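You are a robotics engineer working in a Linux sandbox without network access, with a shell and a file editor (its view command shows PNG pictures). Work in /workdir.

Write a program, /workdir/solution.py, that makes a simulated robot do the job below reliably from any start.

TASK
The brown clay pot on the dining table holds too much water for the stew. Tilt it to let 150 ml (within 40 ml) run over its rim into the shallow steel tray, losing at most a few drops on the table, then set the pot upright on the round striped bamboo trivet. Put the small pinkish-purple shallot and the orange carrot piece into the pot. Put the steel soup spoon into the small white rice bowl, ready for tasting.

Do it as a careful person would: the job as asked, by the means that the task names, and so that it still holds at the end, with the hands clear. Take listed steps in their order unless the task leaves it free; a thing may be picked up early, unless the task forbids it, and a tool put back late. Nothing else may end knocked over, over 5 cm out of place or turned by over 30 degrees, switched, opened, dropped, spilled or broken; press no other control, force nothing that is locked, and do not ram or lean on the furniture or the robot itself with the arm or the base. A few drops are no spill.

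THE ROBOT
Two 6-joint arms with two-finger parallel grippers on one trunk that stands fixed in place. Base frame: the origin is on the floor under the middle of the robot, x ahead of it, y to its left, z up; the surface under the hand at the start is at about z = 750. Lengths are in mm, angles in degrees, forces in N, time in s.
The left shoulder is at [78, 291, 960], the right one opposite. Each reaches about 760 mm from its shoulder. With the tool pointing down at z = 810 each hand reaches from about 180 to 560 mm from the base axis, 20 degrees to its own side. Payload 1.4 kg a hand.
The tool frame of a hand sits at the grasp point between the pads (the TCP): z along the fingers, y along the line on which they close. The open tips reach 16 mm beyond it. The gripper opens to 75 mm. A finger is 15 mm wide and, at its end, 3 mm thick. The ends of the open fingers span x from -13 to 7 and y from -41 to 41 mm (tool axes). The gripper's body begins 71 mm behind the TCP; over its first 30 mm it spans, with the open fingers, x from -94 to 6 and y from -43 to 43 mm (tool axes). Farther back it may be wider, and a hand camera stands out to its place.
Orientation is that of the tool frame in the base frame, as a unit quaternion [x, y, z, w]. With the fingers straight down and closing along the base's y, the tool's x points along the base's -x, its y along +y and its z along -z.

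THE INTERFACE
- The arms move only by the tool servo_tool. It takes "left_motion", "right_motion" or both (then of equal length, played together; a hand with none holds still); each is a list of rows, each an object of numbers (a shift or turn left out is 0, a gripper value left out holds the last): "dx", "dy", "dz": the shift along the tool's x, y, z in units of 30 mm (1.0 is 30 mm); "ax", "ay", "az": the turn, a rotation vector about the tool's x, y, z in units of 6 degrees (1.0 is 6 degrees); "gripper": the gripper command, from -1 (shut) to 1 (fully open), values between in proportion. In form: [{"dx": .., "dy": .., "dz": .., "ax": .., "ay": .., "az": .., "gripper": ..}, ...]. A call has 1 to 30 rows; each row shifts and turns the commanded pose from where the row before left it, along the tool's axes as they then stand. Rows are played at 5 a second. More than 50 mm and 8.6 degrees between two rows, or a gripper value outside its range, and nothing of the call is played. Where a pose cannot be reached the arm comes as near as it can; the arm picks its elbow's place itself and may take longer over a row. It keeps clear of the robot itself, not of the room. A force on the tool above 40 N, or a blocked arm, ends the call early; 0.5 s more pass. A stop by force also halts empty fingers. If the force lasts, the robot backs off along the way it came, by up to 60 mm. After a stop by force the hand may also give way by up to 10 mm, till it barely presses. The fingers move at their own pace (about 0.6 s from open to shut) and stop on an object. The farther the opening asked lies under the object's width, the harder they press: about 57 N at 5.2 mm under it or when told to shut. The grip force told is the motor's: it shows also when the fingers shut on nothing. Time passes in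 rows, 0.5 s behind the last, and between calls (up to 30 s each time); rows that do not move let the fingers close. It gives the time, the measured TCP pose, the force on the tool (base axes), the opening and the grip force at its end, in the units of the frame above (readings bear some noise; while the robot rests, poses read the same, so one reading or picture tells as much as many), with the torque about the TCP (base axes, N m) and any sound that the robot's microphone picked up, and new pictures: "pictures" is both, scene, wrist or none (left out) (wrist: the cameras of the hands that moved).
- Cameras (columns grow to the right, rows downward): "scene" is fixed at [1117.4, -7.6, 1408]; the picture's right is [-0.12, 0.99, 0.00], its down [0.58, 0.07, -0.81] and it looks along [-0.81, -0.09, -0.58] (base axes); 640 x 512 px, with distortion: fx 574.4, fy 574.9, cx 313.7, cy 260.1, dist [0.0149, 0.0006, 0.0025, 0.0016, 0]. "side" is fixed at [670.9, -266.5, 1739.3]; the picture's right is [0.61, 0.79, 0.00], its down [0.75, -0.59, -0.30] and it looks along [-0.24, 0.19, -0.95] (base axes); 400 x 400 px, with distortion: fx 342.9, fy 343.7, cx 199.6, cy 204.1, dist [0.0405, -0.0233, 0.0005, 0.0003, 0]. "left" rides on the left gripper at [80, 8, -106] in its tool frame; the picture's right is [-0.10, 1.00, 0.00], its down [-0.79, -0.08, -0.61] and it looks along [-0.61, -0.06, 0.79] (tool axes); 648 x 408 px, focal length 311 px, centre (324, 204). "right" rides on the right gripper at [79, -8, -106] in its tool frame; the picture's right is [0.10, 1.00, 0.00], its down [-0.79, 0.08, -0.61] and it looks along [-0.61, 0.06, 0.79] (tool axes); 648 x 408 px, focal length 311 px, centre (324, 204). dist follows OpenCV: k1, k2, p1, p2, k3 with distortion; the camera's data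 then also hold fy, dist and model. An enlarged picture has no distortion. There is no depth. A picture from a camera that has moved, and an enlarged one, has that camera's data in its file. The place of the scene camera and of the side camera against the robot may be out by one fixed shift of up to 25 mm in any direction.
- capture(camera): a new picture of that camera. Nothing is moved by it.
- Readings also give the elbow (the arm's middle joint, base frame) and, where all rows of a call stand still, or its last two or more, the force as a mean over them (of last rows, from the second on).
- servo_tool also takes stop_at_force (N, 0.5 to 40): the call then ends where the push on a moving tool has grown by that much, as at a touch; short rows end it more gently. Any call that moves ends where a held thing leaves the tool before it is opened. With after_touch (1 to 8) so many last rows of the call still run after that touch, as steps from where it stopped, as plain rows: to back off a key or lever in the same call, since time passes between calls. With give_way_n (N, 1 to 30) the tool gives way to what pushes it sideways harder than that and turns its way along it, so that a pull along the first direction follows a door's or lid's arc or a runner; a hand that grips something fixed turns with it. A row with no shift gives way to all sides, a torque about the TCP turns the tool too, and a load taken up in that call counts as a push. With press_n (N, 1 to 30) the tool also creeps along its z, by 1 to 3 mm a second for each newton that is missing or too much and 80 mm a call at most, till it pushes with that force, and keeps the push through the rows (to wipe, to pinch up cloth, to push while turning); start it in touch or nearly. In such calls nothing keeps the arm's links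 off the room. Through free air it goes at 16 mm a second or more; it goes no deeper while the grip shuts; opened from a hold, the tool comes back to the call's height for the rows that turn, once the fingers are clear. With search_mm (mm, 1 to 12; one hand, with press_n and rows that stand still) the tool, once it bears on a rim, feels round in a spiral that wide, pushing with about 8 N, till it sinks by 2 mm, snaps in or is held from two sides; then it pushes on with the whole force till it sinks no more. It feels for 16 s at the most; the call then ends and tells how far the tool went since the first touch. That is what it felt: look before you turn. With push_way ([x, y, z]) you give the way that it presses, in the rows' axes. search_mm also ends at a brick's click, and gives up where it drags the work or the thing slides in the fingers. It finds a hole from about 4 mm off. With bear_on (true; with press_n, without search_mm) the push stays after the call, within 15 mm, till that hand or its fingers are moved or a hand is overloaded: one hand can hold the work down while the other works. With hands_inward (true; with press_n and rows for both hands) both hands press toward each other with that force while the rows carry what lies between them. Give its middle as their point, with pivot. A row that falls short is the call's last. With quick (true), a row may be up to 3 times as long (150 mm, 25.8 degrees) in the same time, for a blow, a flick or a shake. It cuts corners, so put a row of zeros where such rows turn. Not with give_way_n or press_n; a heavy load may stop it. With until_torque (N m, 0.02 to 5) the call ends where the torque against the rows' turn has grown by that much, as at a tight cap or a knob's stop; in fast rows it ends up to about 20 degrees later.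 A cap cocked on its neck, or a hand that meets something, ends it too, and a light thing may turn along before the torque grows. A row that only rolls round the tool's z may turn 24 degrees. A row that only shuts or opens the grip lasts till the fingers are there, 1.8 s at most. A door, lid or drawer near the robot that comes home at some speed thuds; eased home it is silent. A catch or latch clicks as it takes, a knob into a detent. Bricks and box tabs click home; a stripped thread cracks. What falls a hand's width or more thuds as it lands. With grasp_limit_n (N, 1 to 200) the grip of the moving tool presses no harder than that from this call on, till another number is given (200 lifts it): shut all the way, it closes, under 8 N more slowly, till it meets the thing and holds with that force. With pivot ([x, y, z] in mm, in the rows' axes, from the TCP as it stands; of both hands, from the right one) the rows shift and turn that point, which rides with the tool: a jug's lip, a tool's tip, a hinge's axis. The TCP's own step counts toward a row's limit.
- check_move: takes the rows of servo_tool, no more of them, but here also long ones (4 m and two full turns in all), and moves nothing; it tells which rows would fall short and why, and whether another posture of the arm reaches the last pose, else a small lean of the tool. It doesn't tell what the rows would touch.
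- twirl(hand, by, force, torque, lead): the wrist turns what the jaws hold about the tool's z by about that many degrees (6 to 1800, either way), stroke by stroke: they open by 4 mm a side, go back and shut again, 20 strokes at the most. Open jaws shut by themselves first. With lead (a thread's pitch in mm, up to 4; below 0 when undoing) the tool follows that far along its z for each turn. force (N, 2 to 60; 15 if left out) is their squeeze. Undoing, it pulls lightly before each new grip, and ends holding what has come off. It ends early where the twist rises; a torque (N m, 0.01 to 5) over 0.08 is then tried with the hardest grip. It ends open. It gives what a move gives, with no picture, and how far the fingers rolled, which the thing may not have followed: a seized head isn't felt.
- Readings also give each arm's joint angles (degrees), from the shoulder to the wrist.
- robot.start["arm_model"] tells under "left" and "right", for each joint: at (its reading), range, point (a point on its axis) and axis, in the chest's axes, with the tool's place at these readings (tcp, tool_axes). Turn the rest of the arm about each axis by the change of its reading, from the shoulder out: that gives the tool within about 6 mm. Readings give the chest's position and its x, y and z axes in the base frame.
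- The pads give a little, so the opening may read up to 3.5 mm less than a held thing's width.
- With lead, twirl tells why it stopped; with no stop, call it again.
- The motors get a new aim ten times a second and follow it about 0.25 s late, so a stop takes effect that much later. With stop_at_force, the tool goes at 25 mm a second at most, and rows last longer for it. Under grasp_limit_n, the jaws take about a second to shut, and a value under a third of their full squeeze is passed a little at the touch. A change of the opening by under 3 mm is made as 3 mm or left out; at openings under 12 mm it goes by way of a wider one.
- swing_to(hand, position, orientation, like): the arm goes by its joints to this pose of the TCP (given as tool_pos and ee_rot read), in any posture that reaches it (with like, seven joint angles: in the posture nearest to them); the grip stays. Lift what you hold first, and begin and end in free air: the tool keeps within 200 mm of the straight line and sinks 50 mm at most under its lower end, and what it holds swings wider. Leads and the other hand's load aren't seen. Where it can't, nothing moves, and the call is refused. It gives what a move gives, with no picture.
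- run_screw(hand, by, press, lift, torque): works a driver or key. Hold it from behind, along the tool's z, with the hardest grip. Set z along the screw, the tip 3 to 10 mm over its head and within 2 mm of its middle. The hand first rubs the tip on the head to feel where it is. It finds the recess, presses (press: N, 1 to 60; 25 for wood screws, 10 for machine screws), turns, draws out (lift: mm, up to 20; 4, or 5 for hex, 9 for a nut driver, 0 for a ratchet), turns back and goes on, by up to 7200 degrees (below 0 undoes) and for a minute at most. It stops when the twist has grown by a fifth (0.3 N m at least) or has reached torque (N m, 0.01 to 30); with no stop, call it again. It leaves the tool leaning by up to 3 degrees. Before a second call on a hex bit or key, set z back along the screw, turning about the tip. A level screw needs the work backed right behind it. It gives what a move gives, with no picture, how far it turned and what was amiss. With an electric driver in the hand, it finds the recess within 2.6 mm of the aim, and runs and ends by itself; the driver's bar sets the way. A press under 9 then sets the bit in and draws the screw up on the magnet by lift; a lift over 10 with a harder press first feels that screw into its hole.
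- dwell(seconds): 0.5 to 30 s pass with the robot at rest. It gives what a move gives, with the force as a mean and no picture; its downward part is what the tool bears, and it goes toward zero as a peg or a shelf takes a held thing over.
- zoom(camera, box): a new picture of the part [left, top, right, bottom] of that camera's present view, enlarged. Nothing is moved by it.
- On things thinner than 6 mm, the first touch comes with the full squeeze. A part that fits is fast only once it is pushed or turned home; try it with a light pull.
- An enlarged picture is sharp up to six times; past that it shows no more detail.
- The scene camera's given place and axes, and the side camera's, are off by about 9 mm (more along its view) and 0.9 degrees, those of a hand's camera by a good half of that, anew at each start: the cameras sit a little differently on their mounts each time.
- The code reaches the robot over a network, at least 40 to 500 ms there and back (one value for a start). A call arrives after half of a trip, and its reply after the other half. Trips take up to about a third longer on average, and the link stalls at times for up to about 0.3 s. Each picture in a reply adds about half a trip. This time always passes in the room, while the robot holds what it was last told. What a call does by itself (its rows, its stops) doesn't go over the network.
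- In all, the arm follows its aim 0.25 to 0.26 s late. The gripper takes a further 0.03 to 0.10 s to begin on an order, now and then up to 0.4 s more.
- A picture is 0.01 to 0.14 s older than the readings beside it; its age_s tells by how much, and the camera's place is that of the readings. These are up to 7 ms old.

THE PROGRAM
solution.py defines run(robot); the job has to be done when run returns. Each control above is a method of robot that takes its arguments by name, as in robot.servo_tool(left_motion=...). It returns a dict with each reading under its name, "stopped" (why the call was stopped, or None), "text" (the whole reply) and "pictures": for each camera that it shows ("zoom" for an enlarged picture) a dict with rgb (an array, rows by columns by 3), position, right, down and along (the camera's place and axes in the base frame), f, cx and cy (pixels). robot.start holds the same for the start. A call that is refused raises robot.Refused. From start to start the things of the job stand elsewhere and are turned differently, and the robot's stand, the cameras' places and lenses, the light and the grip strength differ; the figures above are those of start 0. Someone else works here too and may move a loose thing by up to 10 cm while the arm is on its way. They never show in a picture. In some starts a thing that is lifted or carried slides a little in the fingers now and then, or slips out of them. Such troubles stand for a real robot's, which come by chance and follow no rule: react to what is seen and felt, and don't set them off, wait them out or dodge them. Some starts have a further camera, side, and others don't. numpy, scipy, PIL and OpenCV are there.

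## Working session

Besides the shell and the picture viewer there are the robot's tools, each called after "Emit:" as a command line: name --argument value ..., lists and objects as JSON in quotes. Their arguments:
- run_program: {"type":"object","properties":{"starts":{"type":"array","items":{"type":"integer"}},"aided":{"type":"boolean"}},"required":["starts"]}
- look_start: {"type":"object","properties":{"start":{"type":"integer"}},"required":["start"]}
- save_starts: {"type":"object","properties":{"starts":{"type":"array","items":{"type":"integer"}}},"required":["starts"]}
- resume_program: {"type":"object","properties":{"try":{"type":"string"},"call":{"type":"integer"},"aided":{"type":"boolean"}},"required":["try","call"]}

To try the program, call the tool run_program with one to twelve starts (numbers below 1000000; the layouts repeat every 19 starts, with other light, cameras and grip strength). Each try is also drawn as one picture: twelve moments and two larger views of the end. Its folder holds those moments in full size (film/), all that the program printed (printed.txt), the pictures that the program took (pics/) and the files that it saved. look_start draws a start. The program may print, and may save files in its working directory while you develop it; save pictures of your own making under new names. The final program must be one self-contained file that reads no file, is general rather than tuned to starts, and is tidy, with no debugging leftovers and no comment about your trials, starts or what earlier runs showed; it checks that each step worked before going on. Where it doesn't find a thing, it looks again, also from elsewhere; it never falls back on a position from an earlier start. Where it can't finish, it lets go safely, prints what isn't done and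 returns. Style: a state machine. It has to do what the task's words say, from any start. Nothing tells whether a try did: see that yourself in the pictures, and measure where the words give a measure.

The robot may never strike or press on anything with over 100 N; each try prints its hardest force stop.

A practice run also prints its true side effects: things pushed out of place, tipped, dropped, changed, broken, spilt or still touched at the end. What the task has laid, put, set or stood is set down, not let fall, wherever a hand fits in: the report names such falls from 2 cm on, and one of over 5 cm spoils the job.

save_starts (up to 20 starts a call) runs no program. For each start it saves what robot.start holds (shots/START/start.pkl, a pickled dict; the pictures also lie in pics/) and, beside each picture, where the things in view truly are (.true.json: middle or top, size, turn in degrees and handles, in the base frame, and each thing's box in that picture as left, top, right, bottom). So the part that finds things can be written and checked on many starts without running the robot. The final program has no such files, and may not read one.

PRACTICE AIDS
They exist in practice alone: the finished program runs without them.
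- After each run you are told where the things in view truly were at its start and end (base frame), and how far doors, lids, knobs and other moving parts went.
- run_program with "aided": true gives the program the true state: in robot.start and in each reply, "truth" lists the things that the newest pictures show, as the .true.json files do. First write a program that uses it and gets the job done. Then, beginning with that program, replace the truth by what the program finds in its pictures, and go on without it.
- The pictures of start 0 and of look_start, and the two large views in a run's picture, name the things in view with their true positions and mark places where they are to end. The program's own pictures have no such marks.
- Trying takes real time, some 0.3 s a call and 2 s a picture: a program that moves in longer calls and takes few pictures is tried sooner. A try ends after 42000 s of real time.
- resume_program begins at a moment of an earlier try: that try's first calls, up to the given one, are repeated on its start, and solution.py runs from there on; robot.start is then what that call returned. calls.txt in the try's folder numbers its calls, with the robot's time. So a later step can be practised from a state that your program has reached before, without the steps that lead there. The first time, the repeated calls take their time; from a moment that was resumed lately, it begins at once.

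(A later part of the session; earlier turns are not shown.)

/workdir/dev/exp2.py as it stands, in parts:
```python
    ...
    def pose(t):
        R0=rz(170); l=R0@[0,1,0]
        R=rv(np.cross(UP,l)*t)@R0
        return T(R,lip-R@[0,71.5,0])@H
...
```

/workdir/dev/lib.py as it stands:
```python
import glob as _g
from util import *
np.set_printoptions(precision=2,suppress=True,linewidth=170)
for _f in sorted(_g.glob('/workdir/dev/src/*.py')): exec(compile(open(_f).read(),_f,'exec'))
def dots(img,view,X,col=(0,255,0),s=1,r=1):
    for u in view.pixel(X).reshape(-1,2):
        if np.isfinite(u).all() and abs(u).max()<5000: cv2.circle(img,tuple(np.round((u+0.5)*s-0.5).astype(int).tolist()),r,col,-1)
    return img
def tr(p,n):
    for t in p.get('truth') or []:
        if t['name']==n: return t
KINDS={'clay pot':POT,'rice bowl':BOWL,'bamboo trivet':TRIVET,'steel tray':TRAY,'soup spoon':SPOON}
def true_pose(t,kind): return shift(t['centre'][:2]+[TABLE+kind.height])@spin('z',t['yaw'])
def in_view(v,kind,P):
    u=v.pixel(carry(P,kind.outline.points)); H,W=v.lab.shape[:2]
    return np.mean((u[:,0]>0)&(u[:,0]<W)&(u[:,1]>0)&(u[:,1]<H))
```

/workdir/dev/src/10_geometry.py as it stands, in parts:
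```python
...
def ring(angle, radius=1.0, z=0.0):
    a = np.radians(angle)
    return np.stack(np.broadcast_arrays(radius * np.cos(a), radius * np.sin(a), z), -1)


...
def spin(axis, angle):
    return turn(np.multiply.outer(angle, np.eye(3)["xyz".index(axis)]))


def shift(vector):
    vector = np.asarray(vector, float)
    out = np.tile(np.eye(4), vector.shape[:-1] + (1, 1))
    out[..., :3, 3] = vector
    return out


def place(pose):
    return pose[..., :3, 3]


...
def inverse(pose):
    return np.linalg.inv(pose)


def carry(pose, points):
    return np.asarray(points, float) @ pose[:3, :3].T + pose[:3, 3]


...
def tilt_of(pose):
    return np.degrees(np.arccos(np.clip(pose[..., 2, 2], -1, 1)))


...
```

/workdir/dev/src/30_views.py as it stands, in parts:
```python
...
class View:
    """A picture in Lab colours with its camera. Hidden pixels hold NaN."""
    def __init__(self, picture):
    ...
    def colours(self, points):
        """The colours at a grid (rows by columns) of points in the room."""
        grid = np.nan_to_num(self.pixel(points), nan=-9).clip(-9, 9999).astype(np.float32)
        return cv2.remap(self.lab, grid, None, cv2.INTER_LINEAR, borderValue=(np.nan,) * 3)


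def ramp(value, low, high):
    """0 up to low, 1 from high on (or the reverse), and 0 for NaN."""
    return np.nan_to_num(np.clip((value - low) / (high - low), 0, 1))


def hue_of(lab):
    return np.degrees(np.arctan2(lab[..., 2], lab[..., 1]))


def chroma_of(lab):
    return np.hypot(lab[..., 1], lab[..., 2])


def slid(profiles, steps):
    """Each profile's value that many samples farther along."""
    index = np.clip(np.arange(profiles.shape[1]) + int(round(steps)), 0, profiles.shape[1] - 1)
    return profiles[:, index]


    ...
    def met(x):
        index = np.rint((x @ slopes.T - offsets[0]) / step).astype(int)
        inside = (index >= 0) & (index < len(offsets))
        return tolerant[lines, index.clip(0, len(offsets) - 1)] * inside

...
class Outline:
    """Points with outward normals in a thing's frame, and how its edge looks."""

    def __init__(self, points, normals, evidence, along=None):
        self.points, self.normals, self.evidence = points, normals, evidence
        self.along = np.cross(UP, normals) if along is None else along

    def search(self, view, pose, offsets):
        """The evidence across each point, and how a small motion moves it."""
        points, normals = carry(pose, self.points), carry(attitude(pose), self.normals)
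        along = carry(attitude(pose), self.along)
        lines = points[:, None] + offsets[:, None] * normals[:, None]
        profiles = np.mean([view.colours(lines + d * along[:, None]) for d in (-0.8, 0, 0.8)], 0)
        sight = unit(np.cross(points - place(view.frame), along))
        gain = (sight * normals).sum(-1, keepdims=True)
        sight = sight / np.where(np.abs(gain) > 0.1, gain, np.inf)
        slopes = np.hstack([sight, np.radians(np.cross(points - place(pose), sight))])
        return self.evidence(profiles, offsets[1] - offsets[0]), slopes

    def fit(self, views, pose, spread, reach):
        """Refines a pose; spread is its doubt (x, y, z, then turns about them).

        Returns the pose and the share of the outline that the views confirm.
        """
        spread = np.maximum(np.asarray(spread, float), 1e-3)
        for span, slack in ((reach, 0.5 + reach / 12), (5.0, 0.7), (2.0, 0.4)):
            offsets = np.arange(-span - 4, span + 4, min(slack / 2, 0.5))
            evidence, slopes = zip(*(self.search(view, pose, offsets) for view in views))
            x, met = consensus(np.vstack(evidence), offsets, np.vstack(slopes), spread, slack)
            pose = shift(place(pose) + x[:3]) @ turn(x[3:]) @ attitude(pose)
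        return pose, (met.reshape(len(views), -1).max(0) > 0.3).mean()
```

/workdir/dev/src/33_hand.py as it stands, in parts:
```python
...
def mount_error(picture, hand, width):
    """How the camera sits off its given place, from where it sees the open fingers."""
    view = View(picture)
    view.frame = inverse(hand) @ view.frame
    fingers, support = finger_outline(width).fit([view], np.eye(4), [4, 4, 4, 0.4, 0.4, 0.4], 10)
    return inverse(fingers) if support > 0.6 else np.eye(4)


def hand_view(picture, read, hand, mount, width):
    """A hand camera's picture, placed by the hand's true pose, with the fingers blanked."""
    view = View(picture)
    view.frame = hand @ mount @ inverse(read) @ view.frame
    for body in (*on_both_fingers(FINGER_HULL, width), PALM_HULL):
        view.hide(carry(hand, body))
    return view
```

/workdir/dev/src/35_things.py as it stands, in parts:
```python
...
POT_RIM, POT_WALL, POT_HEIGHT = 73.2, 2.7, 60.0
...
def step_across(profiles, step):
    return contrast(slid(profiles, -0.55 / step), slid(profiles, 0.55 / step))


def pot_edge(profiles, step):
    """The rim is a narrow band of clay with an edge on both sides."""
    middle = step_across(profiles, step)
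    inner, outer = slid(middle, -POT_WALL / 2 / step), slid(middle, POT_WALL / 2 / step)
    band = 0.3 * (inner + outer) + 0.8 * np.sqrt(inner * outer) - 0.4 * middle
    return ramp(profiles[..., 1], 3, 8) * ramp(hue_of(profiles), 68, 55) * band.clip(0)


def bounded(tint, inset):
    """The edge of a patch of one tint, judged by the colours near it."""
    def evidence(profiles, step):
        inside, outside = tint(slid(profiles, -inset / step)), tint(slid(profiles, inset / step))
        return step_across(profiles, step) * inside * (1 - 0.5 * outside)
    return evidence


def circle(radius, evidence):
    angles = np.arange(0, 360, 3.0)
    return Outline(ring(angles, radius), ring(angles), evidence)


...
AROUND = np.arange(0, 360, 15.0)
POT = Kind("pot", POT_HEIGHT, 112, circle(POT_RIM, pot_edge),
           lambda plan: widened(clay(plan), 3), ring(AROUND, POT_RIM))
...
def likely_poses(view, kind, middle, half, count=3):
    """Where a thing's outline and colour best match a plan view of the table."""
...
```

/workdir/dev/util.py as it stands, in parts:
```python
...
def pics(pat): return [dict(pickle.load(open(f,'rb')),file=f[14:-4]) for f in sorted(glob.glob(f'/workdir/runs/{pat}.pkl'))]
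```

View /workdir/view/a.png

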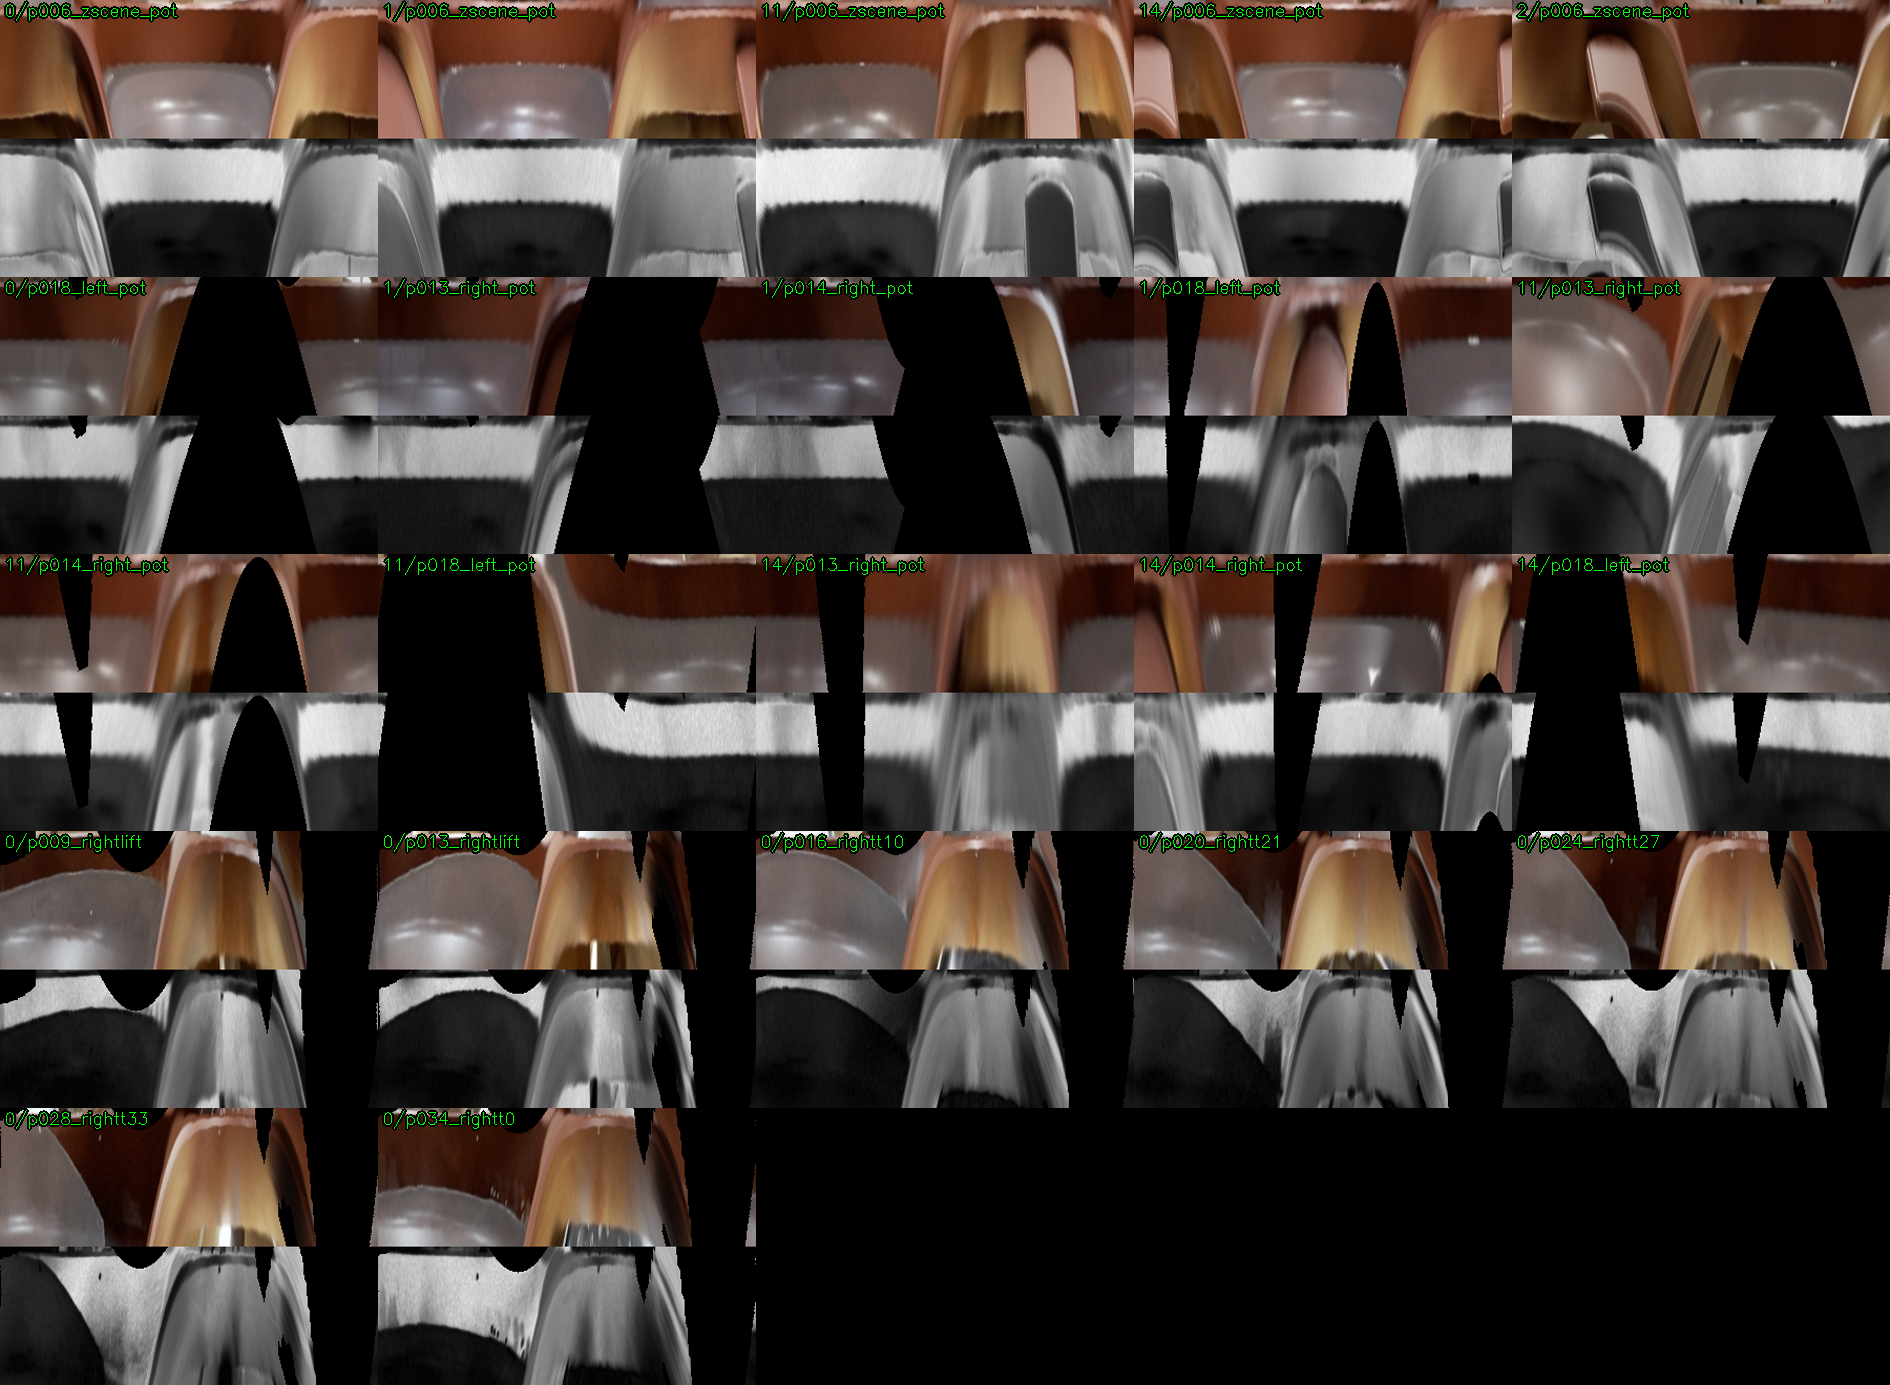

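```bash
cd /workdir/dev; python3 - <<'EOF'
s=open('src/30_views.py').read()
s=s.replace('''def slid(''','''def saturation_of(lab):
    return chroma_of(lab) / (lab[..., 0] + 16)


def slid(''')
s=s.replace('''        return self.evidence(profiles, offsets[1] - offsets[0]), slopes
''','''        evidence = self.evidence(profiles, offsets[1] - offsets[0])
        if self.far_wall is not None:
            eye = place(view.frame) - points
            beyond = -(eye * normals).sum(-1) > 0.3 * (eye @ pose[:3, 2])
            evidence[beyond] *= self.far_wall(profiles[beyond], offsets[1] - offsets[0])
        return evidence, slopes, np.isfinite(profiles[:, len(offsets) // 2, 0])
''')
s=s.replace('''    def __init__(self, points, normals, evidence, along=None):
        self.points, self.normals, self.evidence = points, normals, evidence
''','''    def __init__(self, points, normals, evidence, along=None, far_wall=None):
        self.points, self.normals, self.evidence, self.far_wall = points, normals, evidence, far_wall
''')
s=s.replace('''"""The evidence across each point, and how a small motion moves it."""''','''"""The evidence across each point, how a small motion moves it, and whether it is in view."""''')
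s=s.replace('''evidence, slopes = zip(''','''evidence, slopes, seen = zip(''')
s=s.replace('''        return pose, (met.reshape(len(views), -1).max(0) > 0.3).mean()''','''        confirmed = (met.reshape(len(views), -1).max(0) > 0.3).mean()
        return pose, confirmed / max(np.any(seen, 0).mean(), 0.7)''')
s=s.replace("the share of the outline that the views confirm","the share of the outline in view that the pictures confirm")
open('src/30_views.py','w').write(s)
s=open('src/35_things.py').read()
i=s.index('def pot_edge'); j=s.index('def bounded')
s=s[:i]+'''def pot_edge(profiles, step):
    """The rim is a narrow band of clay with an edge on both sides."""
    middle = step_across(np.dstack([profiles, 30 * saturation_of(profiles)]), step)
    inner, outer = slid(middle, -POT_WALL / 2 / step), slid(middle, POT_WALL / 2 / step)
    band = 0.3 * (inner + outer) + 0.8 * np.sqrt(inner * outer) - 0.4 * middle
    return ramp(profiles[..., 1], 2, 7) * ramp(hue_of(profiles), 68, 55) * band.clip(0)


def pot_wall(profiles, step):
    """Where one looks into the pot, its deep red wall lies right inside the rim."""
    return 0.2 + 0.8 * ramp(saturation_of(slid(profiles, -3.2 / step)), 0.25, 0.5)


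'''+s[j:]
s=s.replace('''def circle(radius, evidence):
    angles = np.arange(0, 360, 3.0)
    return Outline(ring(angles, radius), ring(angles), evidence)''','''def circle(radius, evidence, far_wall=None):
    angles = np.arange(0, 360, 3.0)
    return Outline(ring(angles, radius), ring(angles), evidence, far_wall=far_wall)''').replace("circle(POT_RIM, pot_edge)","circle(POT_RIM, pot_edge, pot_wall)")
open('src/35_things.py','w').write(s)
EOF
cat > t12.py <<'EOF'
from lib import *
M={}
def line_pts(v,Q):
    az=np.arange(0,360,2.0); z=np.arange(-3,-58,-0.25); P=carry(Q,ring(az[:,None],71.5,z[None]))
    L=v.colours(P); s=saturation_of(L)
    ev=ramp(slid(s,-6),0.3,0.55)*ramp(slid(s,6),0.35,0.2)
    eye=carry(inverse(Q),place(v.frame)); ok=(ring(az)@eye<60)&(ev.max(1)>0.8)
    out=[]
    for i in np.nonzero(ok)[0]:
        j=int((ev[i]*np.arange(len(z))).sum()/ev[i].sum()); seg=L[i,max(j-8,0):j+9]
        g=np.linalg.norm(np.diff(seg,axis=0),axis=-1)**4
        if not np.isfinite(g).all(): continue
        k=max(j-8,0)+0.5+(g*np.arange(len(g))).sum()/g.sum()
        out.append(ring(az[i],71.5,-3-0.25*k))
    return eye,np.array(out)
def fit(eye,pts,free):
    def res(x):
        n=np.array([x[2],x[3],1.]); d=pts-eye; t=(x[0]-eye@n)/(d@n); X=eye+d*t[:,None]
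        return np.r_[np.hypot(X[:,0],X[:,1])-x[1],x[2:]*(1 if free else 1e4)]
    r=optimize.least_squares(res,[-26,71.5,0,0],loss='cauchy',f_scale=0.4); return r.x,np.median(abs(r.fun))
for p in pics('005*/p0*zscene_pot')+pics('005*/p0*t_start')+pics('005*/p0*t_pot'):
    side,what=p['tag'].split('_'); run=p['file'].split('/')[0]
    if what=='start': M[run,side]=mount_error(p,p['poses'][side],p['width'][side]); continue
    P=true_pose(tr(p,'clay pot'),POT)
    v=View(p) if side=='zscene' else hand_view(p,p['poses'][side],p['poses'][side],M[run,side],p['width'][side])
    Q,sc=likely_poses(v,POT,place(P),(40,40),1)[0]
    Q,sup=POT.outline.fit([v],Q,[15,15,15,4,4,0],20)
    e,pts=line_pts(v,Q); x,r=fit(e,pts,False)
    print(p['file'][9:].ljust(20),f'{sup:.2f}',len(pts),x[:2],f'{r:.2f}',f'tilt {tilt_of(Q):.1f}')
for p in pics('004*/p0*right*')[2:]:
    H=p['poses']['right']; v=hand_view(p,H,H,M['005_start0','right'],8)
    Q=H@shift([-14,73,-12])@spin('y',180)
    Q,sup=POT.outline.fit([v],Q,[10,10,10,4,4,4],12)
    print(p['file'][11:].ljust(16),f'{sup:.2f}',place(inverse(H)@Q),np.degrees((inverse(H)@Q)[:2,2]))
EOF
python3 t12.py
```

```text
0/p006_zscene_pot    1.00 83 [-24.61  70.82] 0.16 tilt 0.8
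1/p006_zscene_pot    1.00 81 [-24.51  70.86] 0.14 tilt 0.8
11/p006_zscene_pot   1.00 73 [-24.4   70.79] 0.13 tilt 0.8
14/p006_zscene_pot   1.00 81 [-24.52  70.81] 0.15 tilt 0.9
2/p006_zscene_pot    1.00 77 [-26.5   71.71] 0.23 tilt 0.4
5/p006_zscene_pot    1.00 76 [-24.36  70.88] 0.13 tilt 0.6
7/p006_zscene_pot    1.00 78 [-24.4   70.81] 0.12 tilt 1.1
8/p006_zscene_pot    1.00 78 [-24.72  70.99] 0.13 tilt 1.3
0/p013_right_pot     0.76 81 [-24.45  70.67] 0.14 tilt 3.7
0/p014_right_pot     0.94 95 [-24.71  70.87] 1.34 tilt 4.8
0/p018_left_pot      0.71 96 [-25.52  71.66] 0.22 tilt 1.4
1/p013_right_pot     0.79 85 [-25.26  71.49] 0.18 tilt 4.3
1/p014_right_pot     0.68 41 [-25.03  71.3 ] 0.16 tilt 3.8
1/p018_left_pot      0.96 75 [-24.16  71.  ] 0.14 tilt 2.2
11/p013_right_pot    0.98 95 [-24.77  70.97] 0.30 tilt 8.4
11/p014_right_pot    0.97 73 [-25.13  71.22] 0.14 tilt 7.3
11/p018_left_pot     0.73 82 [-24.97  71.08] 0.16 tilt 1.0
14/p013_right_pot    0.99 58 [-24.49  70.97] 0.16 tilt 5.2
14/p014_right_pot    0.96 86 [-25.3   71.48] 0.14 tilt 5.0
14/p018_left_pot     0.93 78 [-21.34  68.44] 0.64 tilt 1.9
2/p013_right_pot     0.84 101 [-25.13  71.29] 0.14 tilt 4.6
2/p014_right_pot     0.80 88 [-25.07  71.22] 0.17 tilt 4.4
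2/p018_left_pot      0.87 98 [-24.89  71.09] 0.17 tilt 1.9
5/p013_right_pot     0.91 99 [-25.14  71.4 ] 0.16 tilt 2.1
5/p014_right_pot     0.99 85 [-25.12  71.3 ] 0.25 tilt 1.5
5/p018_left_pot      0.92 99 [-25.41  71.38] 0.17 tilt 0.2
7/p013_right_pot     0.94 86 [-25.2  71.4] 0.16 tilt 2.1
7/p014_right_pot     0.93 92 [-25.04  71.08] 0.21 tilt 2.2
7/p018_left_pot      0.97 86 [-22.04  69.61] 0.97 tilt 2.9
8/p013_right_pot     0.87 95 [-24.9   71.01] 0.14 tilt 3.0
8/p014_right_pot     0.80 113 [-25.11  71.24] 0.15 tilt 3.3
8/p018_left_pot      0.88 95 [-23.56  69.83] 0.94 tilt 2.9
p005_rightshut   0.55 [ -8.73  71.99 -16.07] [ 1.88 -0.95]
p007_rightlift   0.57 [ -8.09  72.16 -16.96] [ 1.8  -1.61]
p009_rightlift   0.62 [ -9.14  72.24 -14.77] [0.45 0.07]
p011_rightlift   0.67 [-11.46  73.04  -9.34] [-0.77  4.14]
p013_rightlift   0.63 [-10.61  70.95 -11.45] [-1.85  4.97]
p014_rightt0     0.57 [-10.56  72.81  -9.62] [-2.53  2.73]
p016_rightt10    0.69 [-10.88  72.81  -7.91] [-2.43  4.32]
p018_rightt17    0.55 [-11.02  72.71  -8.38] [-1.95  4.81]
p020_rightt21    0.58 [-11.1   73.    -7.59] [-1.95  4.54]
p022_rightt24    0.61 [-11.09  71.89  -9.18] [-2.36  4.88]
p024_rightt27    0.65 [-12.16  72.94  -6.87] [-2.03  4.17]
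p026_rightt30    0.65 [-11.5   71.98  -8.14] [-2.21  4.43]
p028_rightt33    0.65 [-11.47  72.05  -8.46] [-2.25  4.32]
p030_rightt36    0.67 [-11.43  71.77  -8.36] [-2.25  4.29]
p032_rightt15    0.69 [-11.32  73.12  -7.54] [-2.07  4.11]
p034_rightt0     0.73 [-10.77  72.23  -8.46] [-2.79  4.24]
```

```bash
cd /workdir; ls; ls dev dev/src runs; cat dev/src/10_geometry.py dev/src/20_kinematics.py
```

```text
dev
pics
runs
shots
solution.py
start0
view
dev:
core0.py
exp1.py
exp2.py
exp3.py
geo.py
kin0.py
lib.py
src
t1.py
t10.py
t11.py
t12.py
t2.py
t3.py
t4.py
t5.py
t6.py
t7.py
t8.py
t9.py
util.py

dev/src:
10_geometry.py
20_kinematics.py
30_views.py
33_hand.py
35_things.py

runs:
002_start0
003_start0
004_start0
005_start0
005_start1
005_start11
005_start14
005_start2
005_start5
005_start7
005_start8
import itertools
from dataclasses import dataclass
from typing import Callable

import cv2
import numpy as np
from scipy import ndimage, optimize
from scipy.spatial.transform import Rotation

# ----------------------------------------------------------------------------
# Geometry. Poses are 4 x 4 matrices; lengths are in mm and angles in degrees.
# ----------------------------------------------------------------------------

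UP = np.array([0.0, 0.0, 1.0])


def unit(v):
    v = np.asarray(v, float)
    return v / np.maximum(np.linalg.norm(v, axis=-1, keepdims=True), 1e-9)


def wrap(angle, period=360):
    return (angle + period / 2) % period - period / 2


def heading(v):
    return np.degrees(np.arctan2(v[..., 1], v[..., 0]))


def ring(angle, radius=1.0, z=0.0):
    a = np.radians(angle)
    return np.stack(np.broadcast_arrays(radius * np.cos(a), radius * np.sin(a), z), -1)


def turn(vector):
    """The pose that turns by a rotation vector (or by each of several)."""
    vector = np.asarray(vector, float)
    out = np.zeros(vector.shape[:-1] + (4, 4))
    matrices = Rotation.from_rotvec(vector.reshape(-1, 3), degrees=True).as_matrix()
    out[..., :3, :3] = matrices.reshape(vector.shape[:-1] + (3, 3))
    out[..., 3, 3] = 1
    return out


def spin(axis, angle):
    return turn(np.multiply.outer(angle, np.eye(3)["xyz".index(axis)]))


def shift(vector):
    vector = np.asarray(vector, float)
    out = np.tile(np.eye(4), vector.shape[:-1] + (1, 1))
    out[..., :3, 3] = vector
    return out


def place(pose):
    return pose[..., :3, 3]


def attitude(pose):
    return shift(-place(pose)) @ pose


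def turn_of(pose):
    return Rotation.from_matrix(pose[:3, :3]).as_rotvec(degrees=True)


def inverse(pose):
    return np.linalg.inv(pose)


def carry(pose, points):
    return np.asarray(points, float) @ pose[:3, :3].T + pose[:3, 3]


def swing(a, b):
    """The shortest turn that takes direction a to direction b."""
    a, b = unit(a), unit(b)
    axis = np.cross(a, b)
    return turn(unit(axis) * np.degrees(np.arctan2(np.linalg.norm(axis), a @ b)))


def tilt_of(pose):
    return np.degrees(np.arccos(np.clip(pose[..., 2, 2], -1, 1)))


def yaw_of(pose):
    return heading(upright(pose)[:3, 0])


def upright(pose):
    return shift(place(pose)) @ swing(pose[:3, 2], UP) @ attitude(pose)


def raised(pose, height):
    return shift([0, 0, height]) @ pose


def blend(a, b, share):
    """Poses on the straight way from a to b."""
    share = np.asarray(share, float)[..., None]
    rotation = turn(share * turn_of(inverse(a) @ b))
    return shift(place(a) + share * (place(b) - place(a))) @ attitude(a) @ rotation


def apart(a, b):
    return np.linalg.norm(place(a) - place(b)), np.linalg.norm(turn_of(inverse(a) @ b))


def eased(count):
    u = np.arange(1, count + 1) / count
    return u * u * (3 - 2 * u)




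# ----------------------------------------------------------------------------
# The arms' build.
# ----------------------------------------------------------------------------

SIGN = {"left": -1, "right": 1}
UPPER_ARM, FOREARM, FOREARM_BEND, WRIST_LINK = 264.0, 252.25, 13.76, 74.0
WRIST_TO_TCP = np.array([44.0, 0.0, 166.3])
JOINT_LOW = np.array([-100.0, -20.0, 24.0, -80.0, 12.0, -116.0])
JOINT_HIGH = np.array([120.0, 100.0, 150.0, 82.0, 168.0, 116.0])
STIFFNESS = np.array([80.0, 80.0, 80.0, 10.0, 10.0, 10.0]) * 1000    # N mm a radian


def shoulder(side):
    return np.array([60.0, -300.0 * SIGN[side], 960.0])


def chain(side, joints):
    """The frames of the six joints and of the tool. Joints may be stacked."""
    q, s = np.moveaxis(np.asarray(joints, float), -1, 0), SIGN[side]
    links = [shift(shoulder(side)) @ spin("z", s * q[0]),
             shift([20, 0, 0]) @ spin("y", q[1]),
             shift([0, 0, UPPER_ARM]) @ spin("y", q[2] - FOREARM_BEND),
             shift([0, 0, FOREARM]) @ spin("y", q[3] + FOREARM_BEND),
             shift([0, 0, WRIST_LINK]) @ spin("x", s * (q[4] - 90)),
             spin("z", s * q[5]),
             shift(WRIST_TO_TCP)]
    return list(itertools.accumulate(links, np.matmul))


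def tool_at(side, joints):
    return chain(side, joints)[-1]


def joints_for(side, pose):
    """The joint angles for a tool pose, or for each of several."""
    s, axes = SIGN[side], pose[..., :3, :3]
    wrist = place(pose) - axes @ WRIST_TO_TCP - shoulder(side)
    azimuth = heading(wrist)
    local = spin("z", -azimuth)[..., :3, :3] @ axes
    pitch = np.arctan2(local[..., 0, 2], local[..., 2, 2]) % (2 * np.pi)
    sway = -np.arcsin(local[..., 1, 2].clip(-1, 1))
    roll = np.arctan2(local[..., 1, 0], local[..., 1, 1])
    out = np.hypot(wrist[..., 0], wrist[..., 1]) - 20 - WRIST_LINK * np.sin(pitch)
    up = wrist[..., 2] - WRIST_LINK * np.cos(pitch)
    cosine = (out ** 2 + up ** 2 - UPPER_ARM ** 2 - FOREARM ** 2) / (2 * UPPER_ARM * FOREARM)
    bend = np.arccos(cosine.clip(-1, 1)) - np.maximum(cosine - 1, 0) * 5
    lift = np.arctan2(out, up) - np.arctan2(FOREARM * np.sin(bend), UPPER_ARM + FOREARM * np.cos(bend))
    lift, elbow = np.degrees(lift), np.degrees(bend) + FOREARM_BEND
    return np.stack([s * azimuth, lift, elbow, np.degrees(pitch) - lift - elbow,
                     90 + s * np.degrees(sway), s * np.degrees(roll)], -1)


def leeway(side, pose):
    """How many degrees the most strained joint is from its limit."""
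    joints = joints_for(side, pose)
    return np.minimum(joints - JOINT_LOW, JOINT_HIGH - joints).min(-1)


def sag(side, joints, weight, point):
    """The degrees by which each joint gives under a weight at a point of the tool frame."""
    frames, s = chain(side, joints), SIGN[side]
    centre = place(frames[-1] @ shift(point))
    torques = [sign * (frame[..., :3, k] * np.cross(UP, centre - place(frame))).sum(-1)
               for frame, k, sign in zip(frames, (2, 1, 1, 1, 0, 2), (s, 1, 1, 1, s, s))]
    return np.degrees(np.stack(torques, -1) * np.asarray(weight)[..., None] / STIFFNESS)


def pointing_down(yaw, lean=0.0, sway=0.0):
    """A tool attitude: the camera looks toward yaw, and the fingers lean that way."""
    return spin("z", yaw) @ spin("y", 180.0 - np.asarray(lean)) @ spin("x", sway)
```

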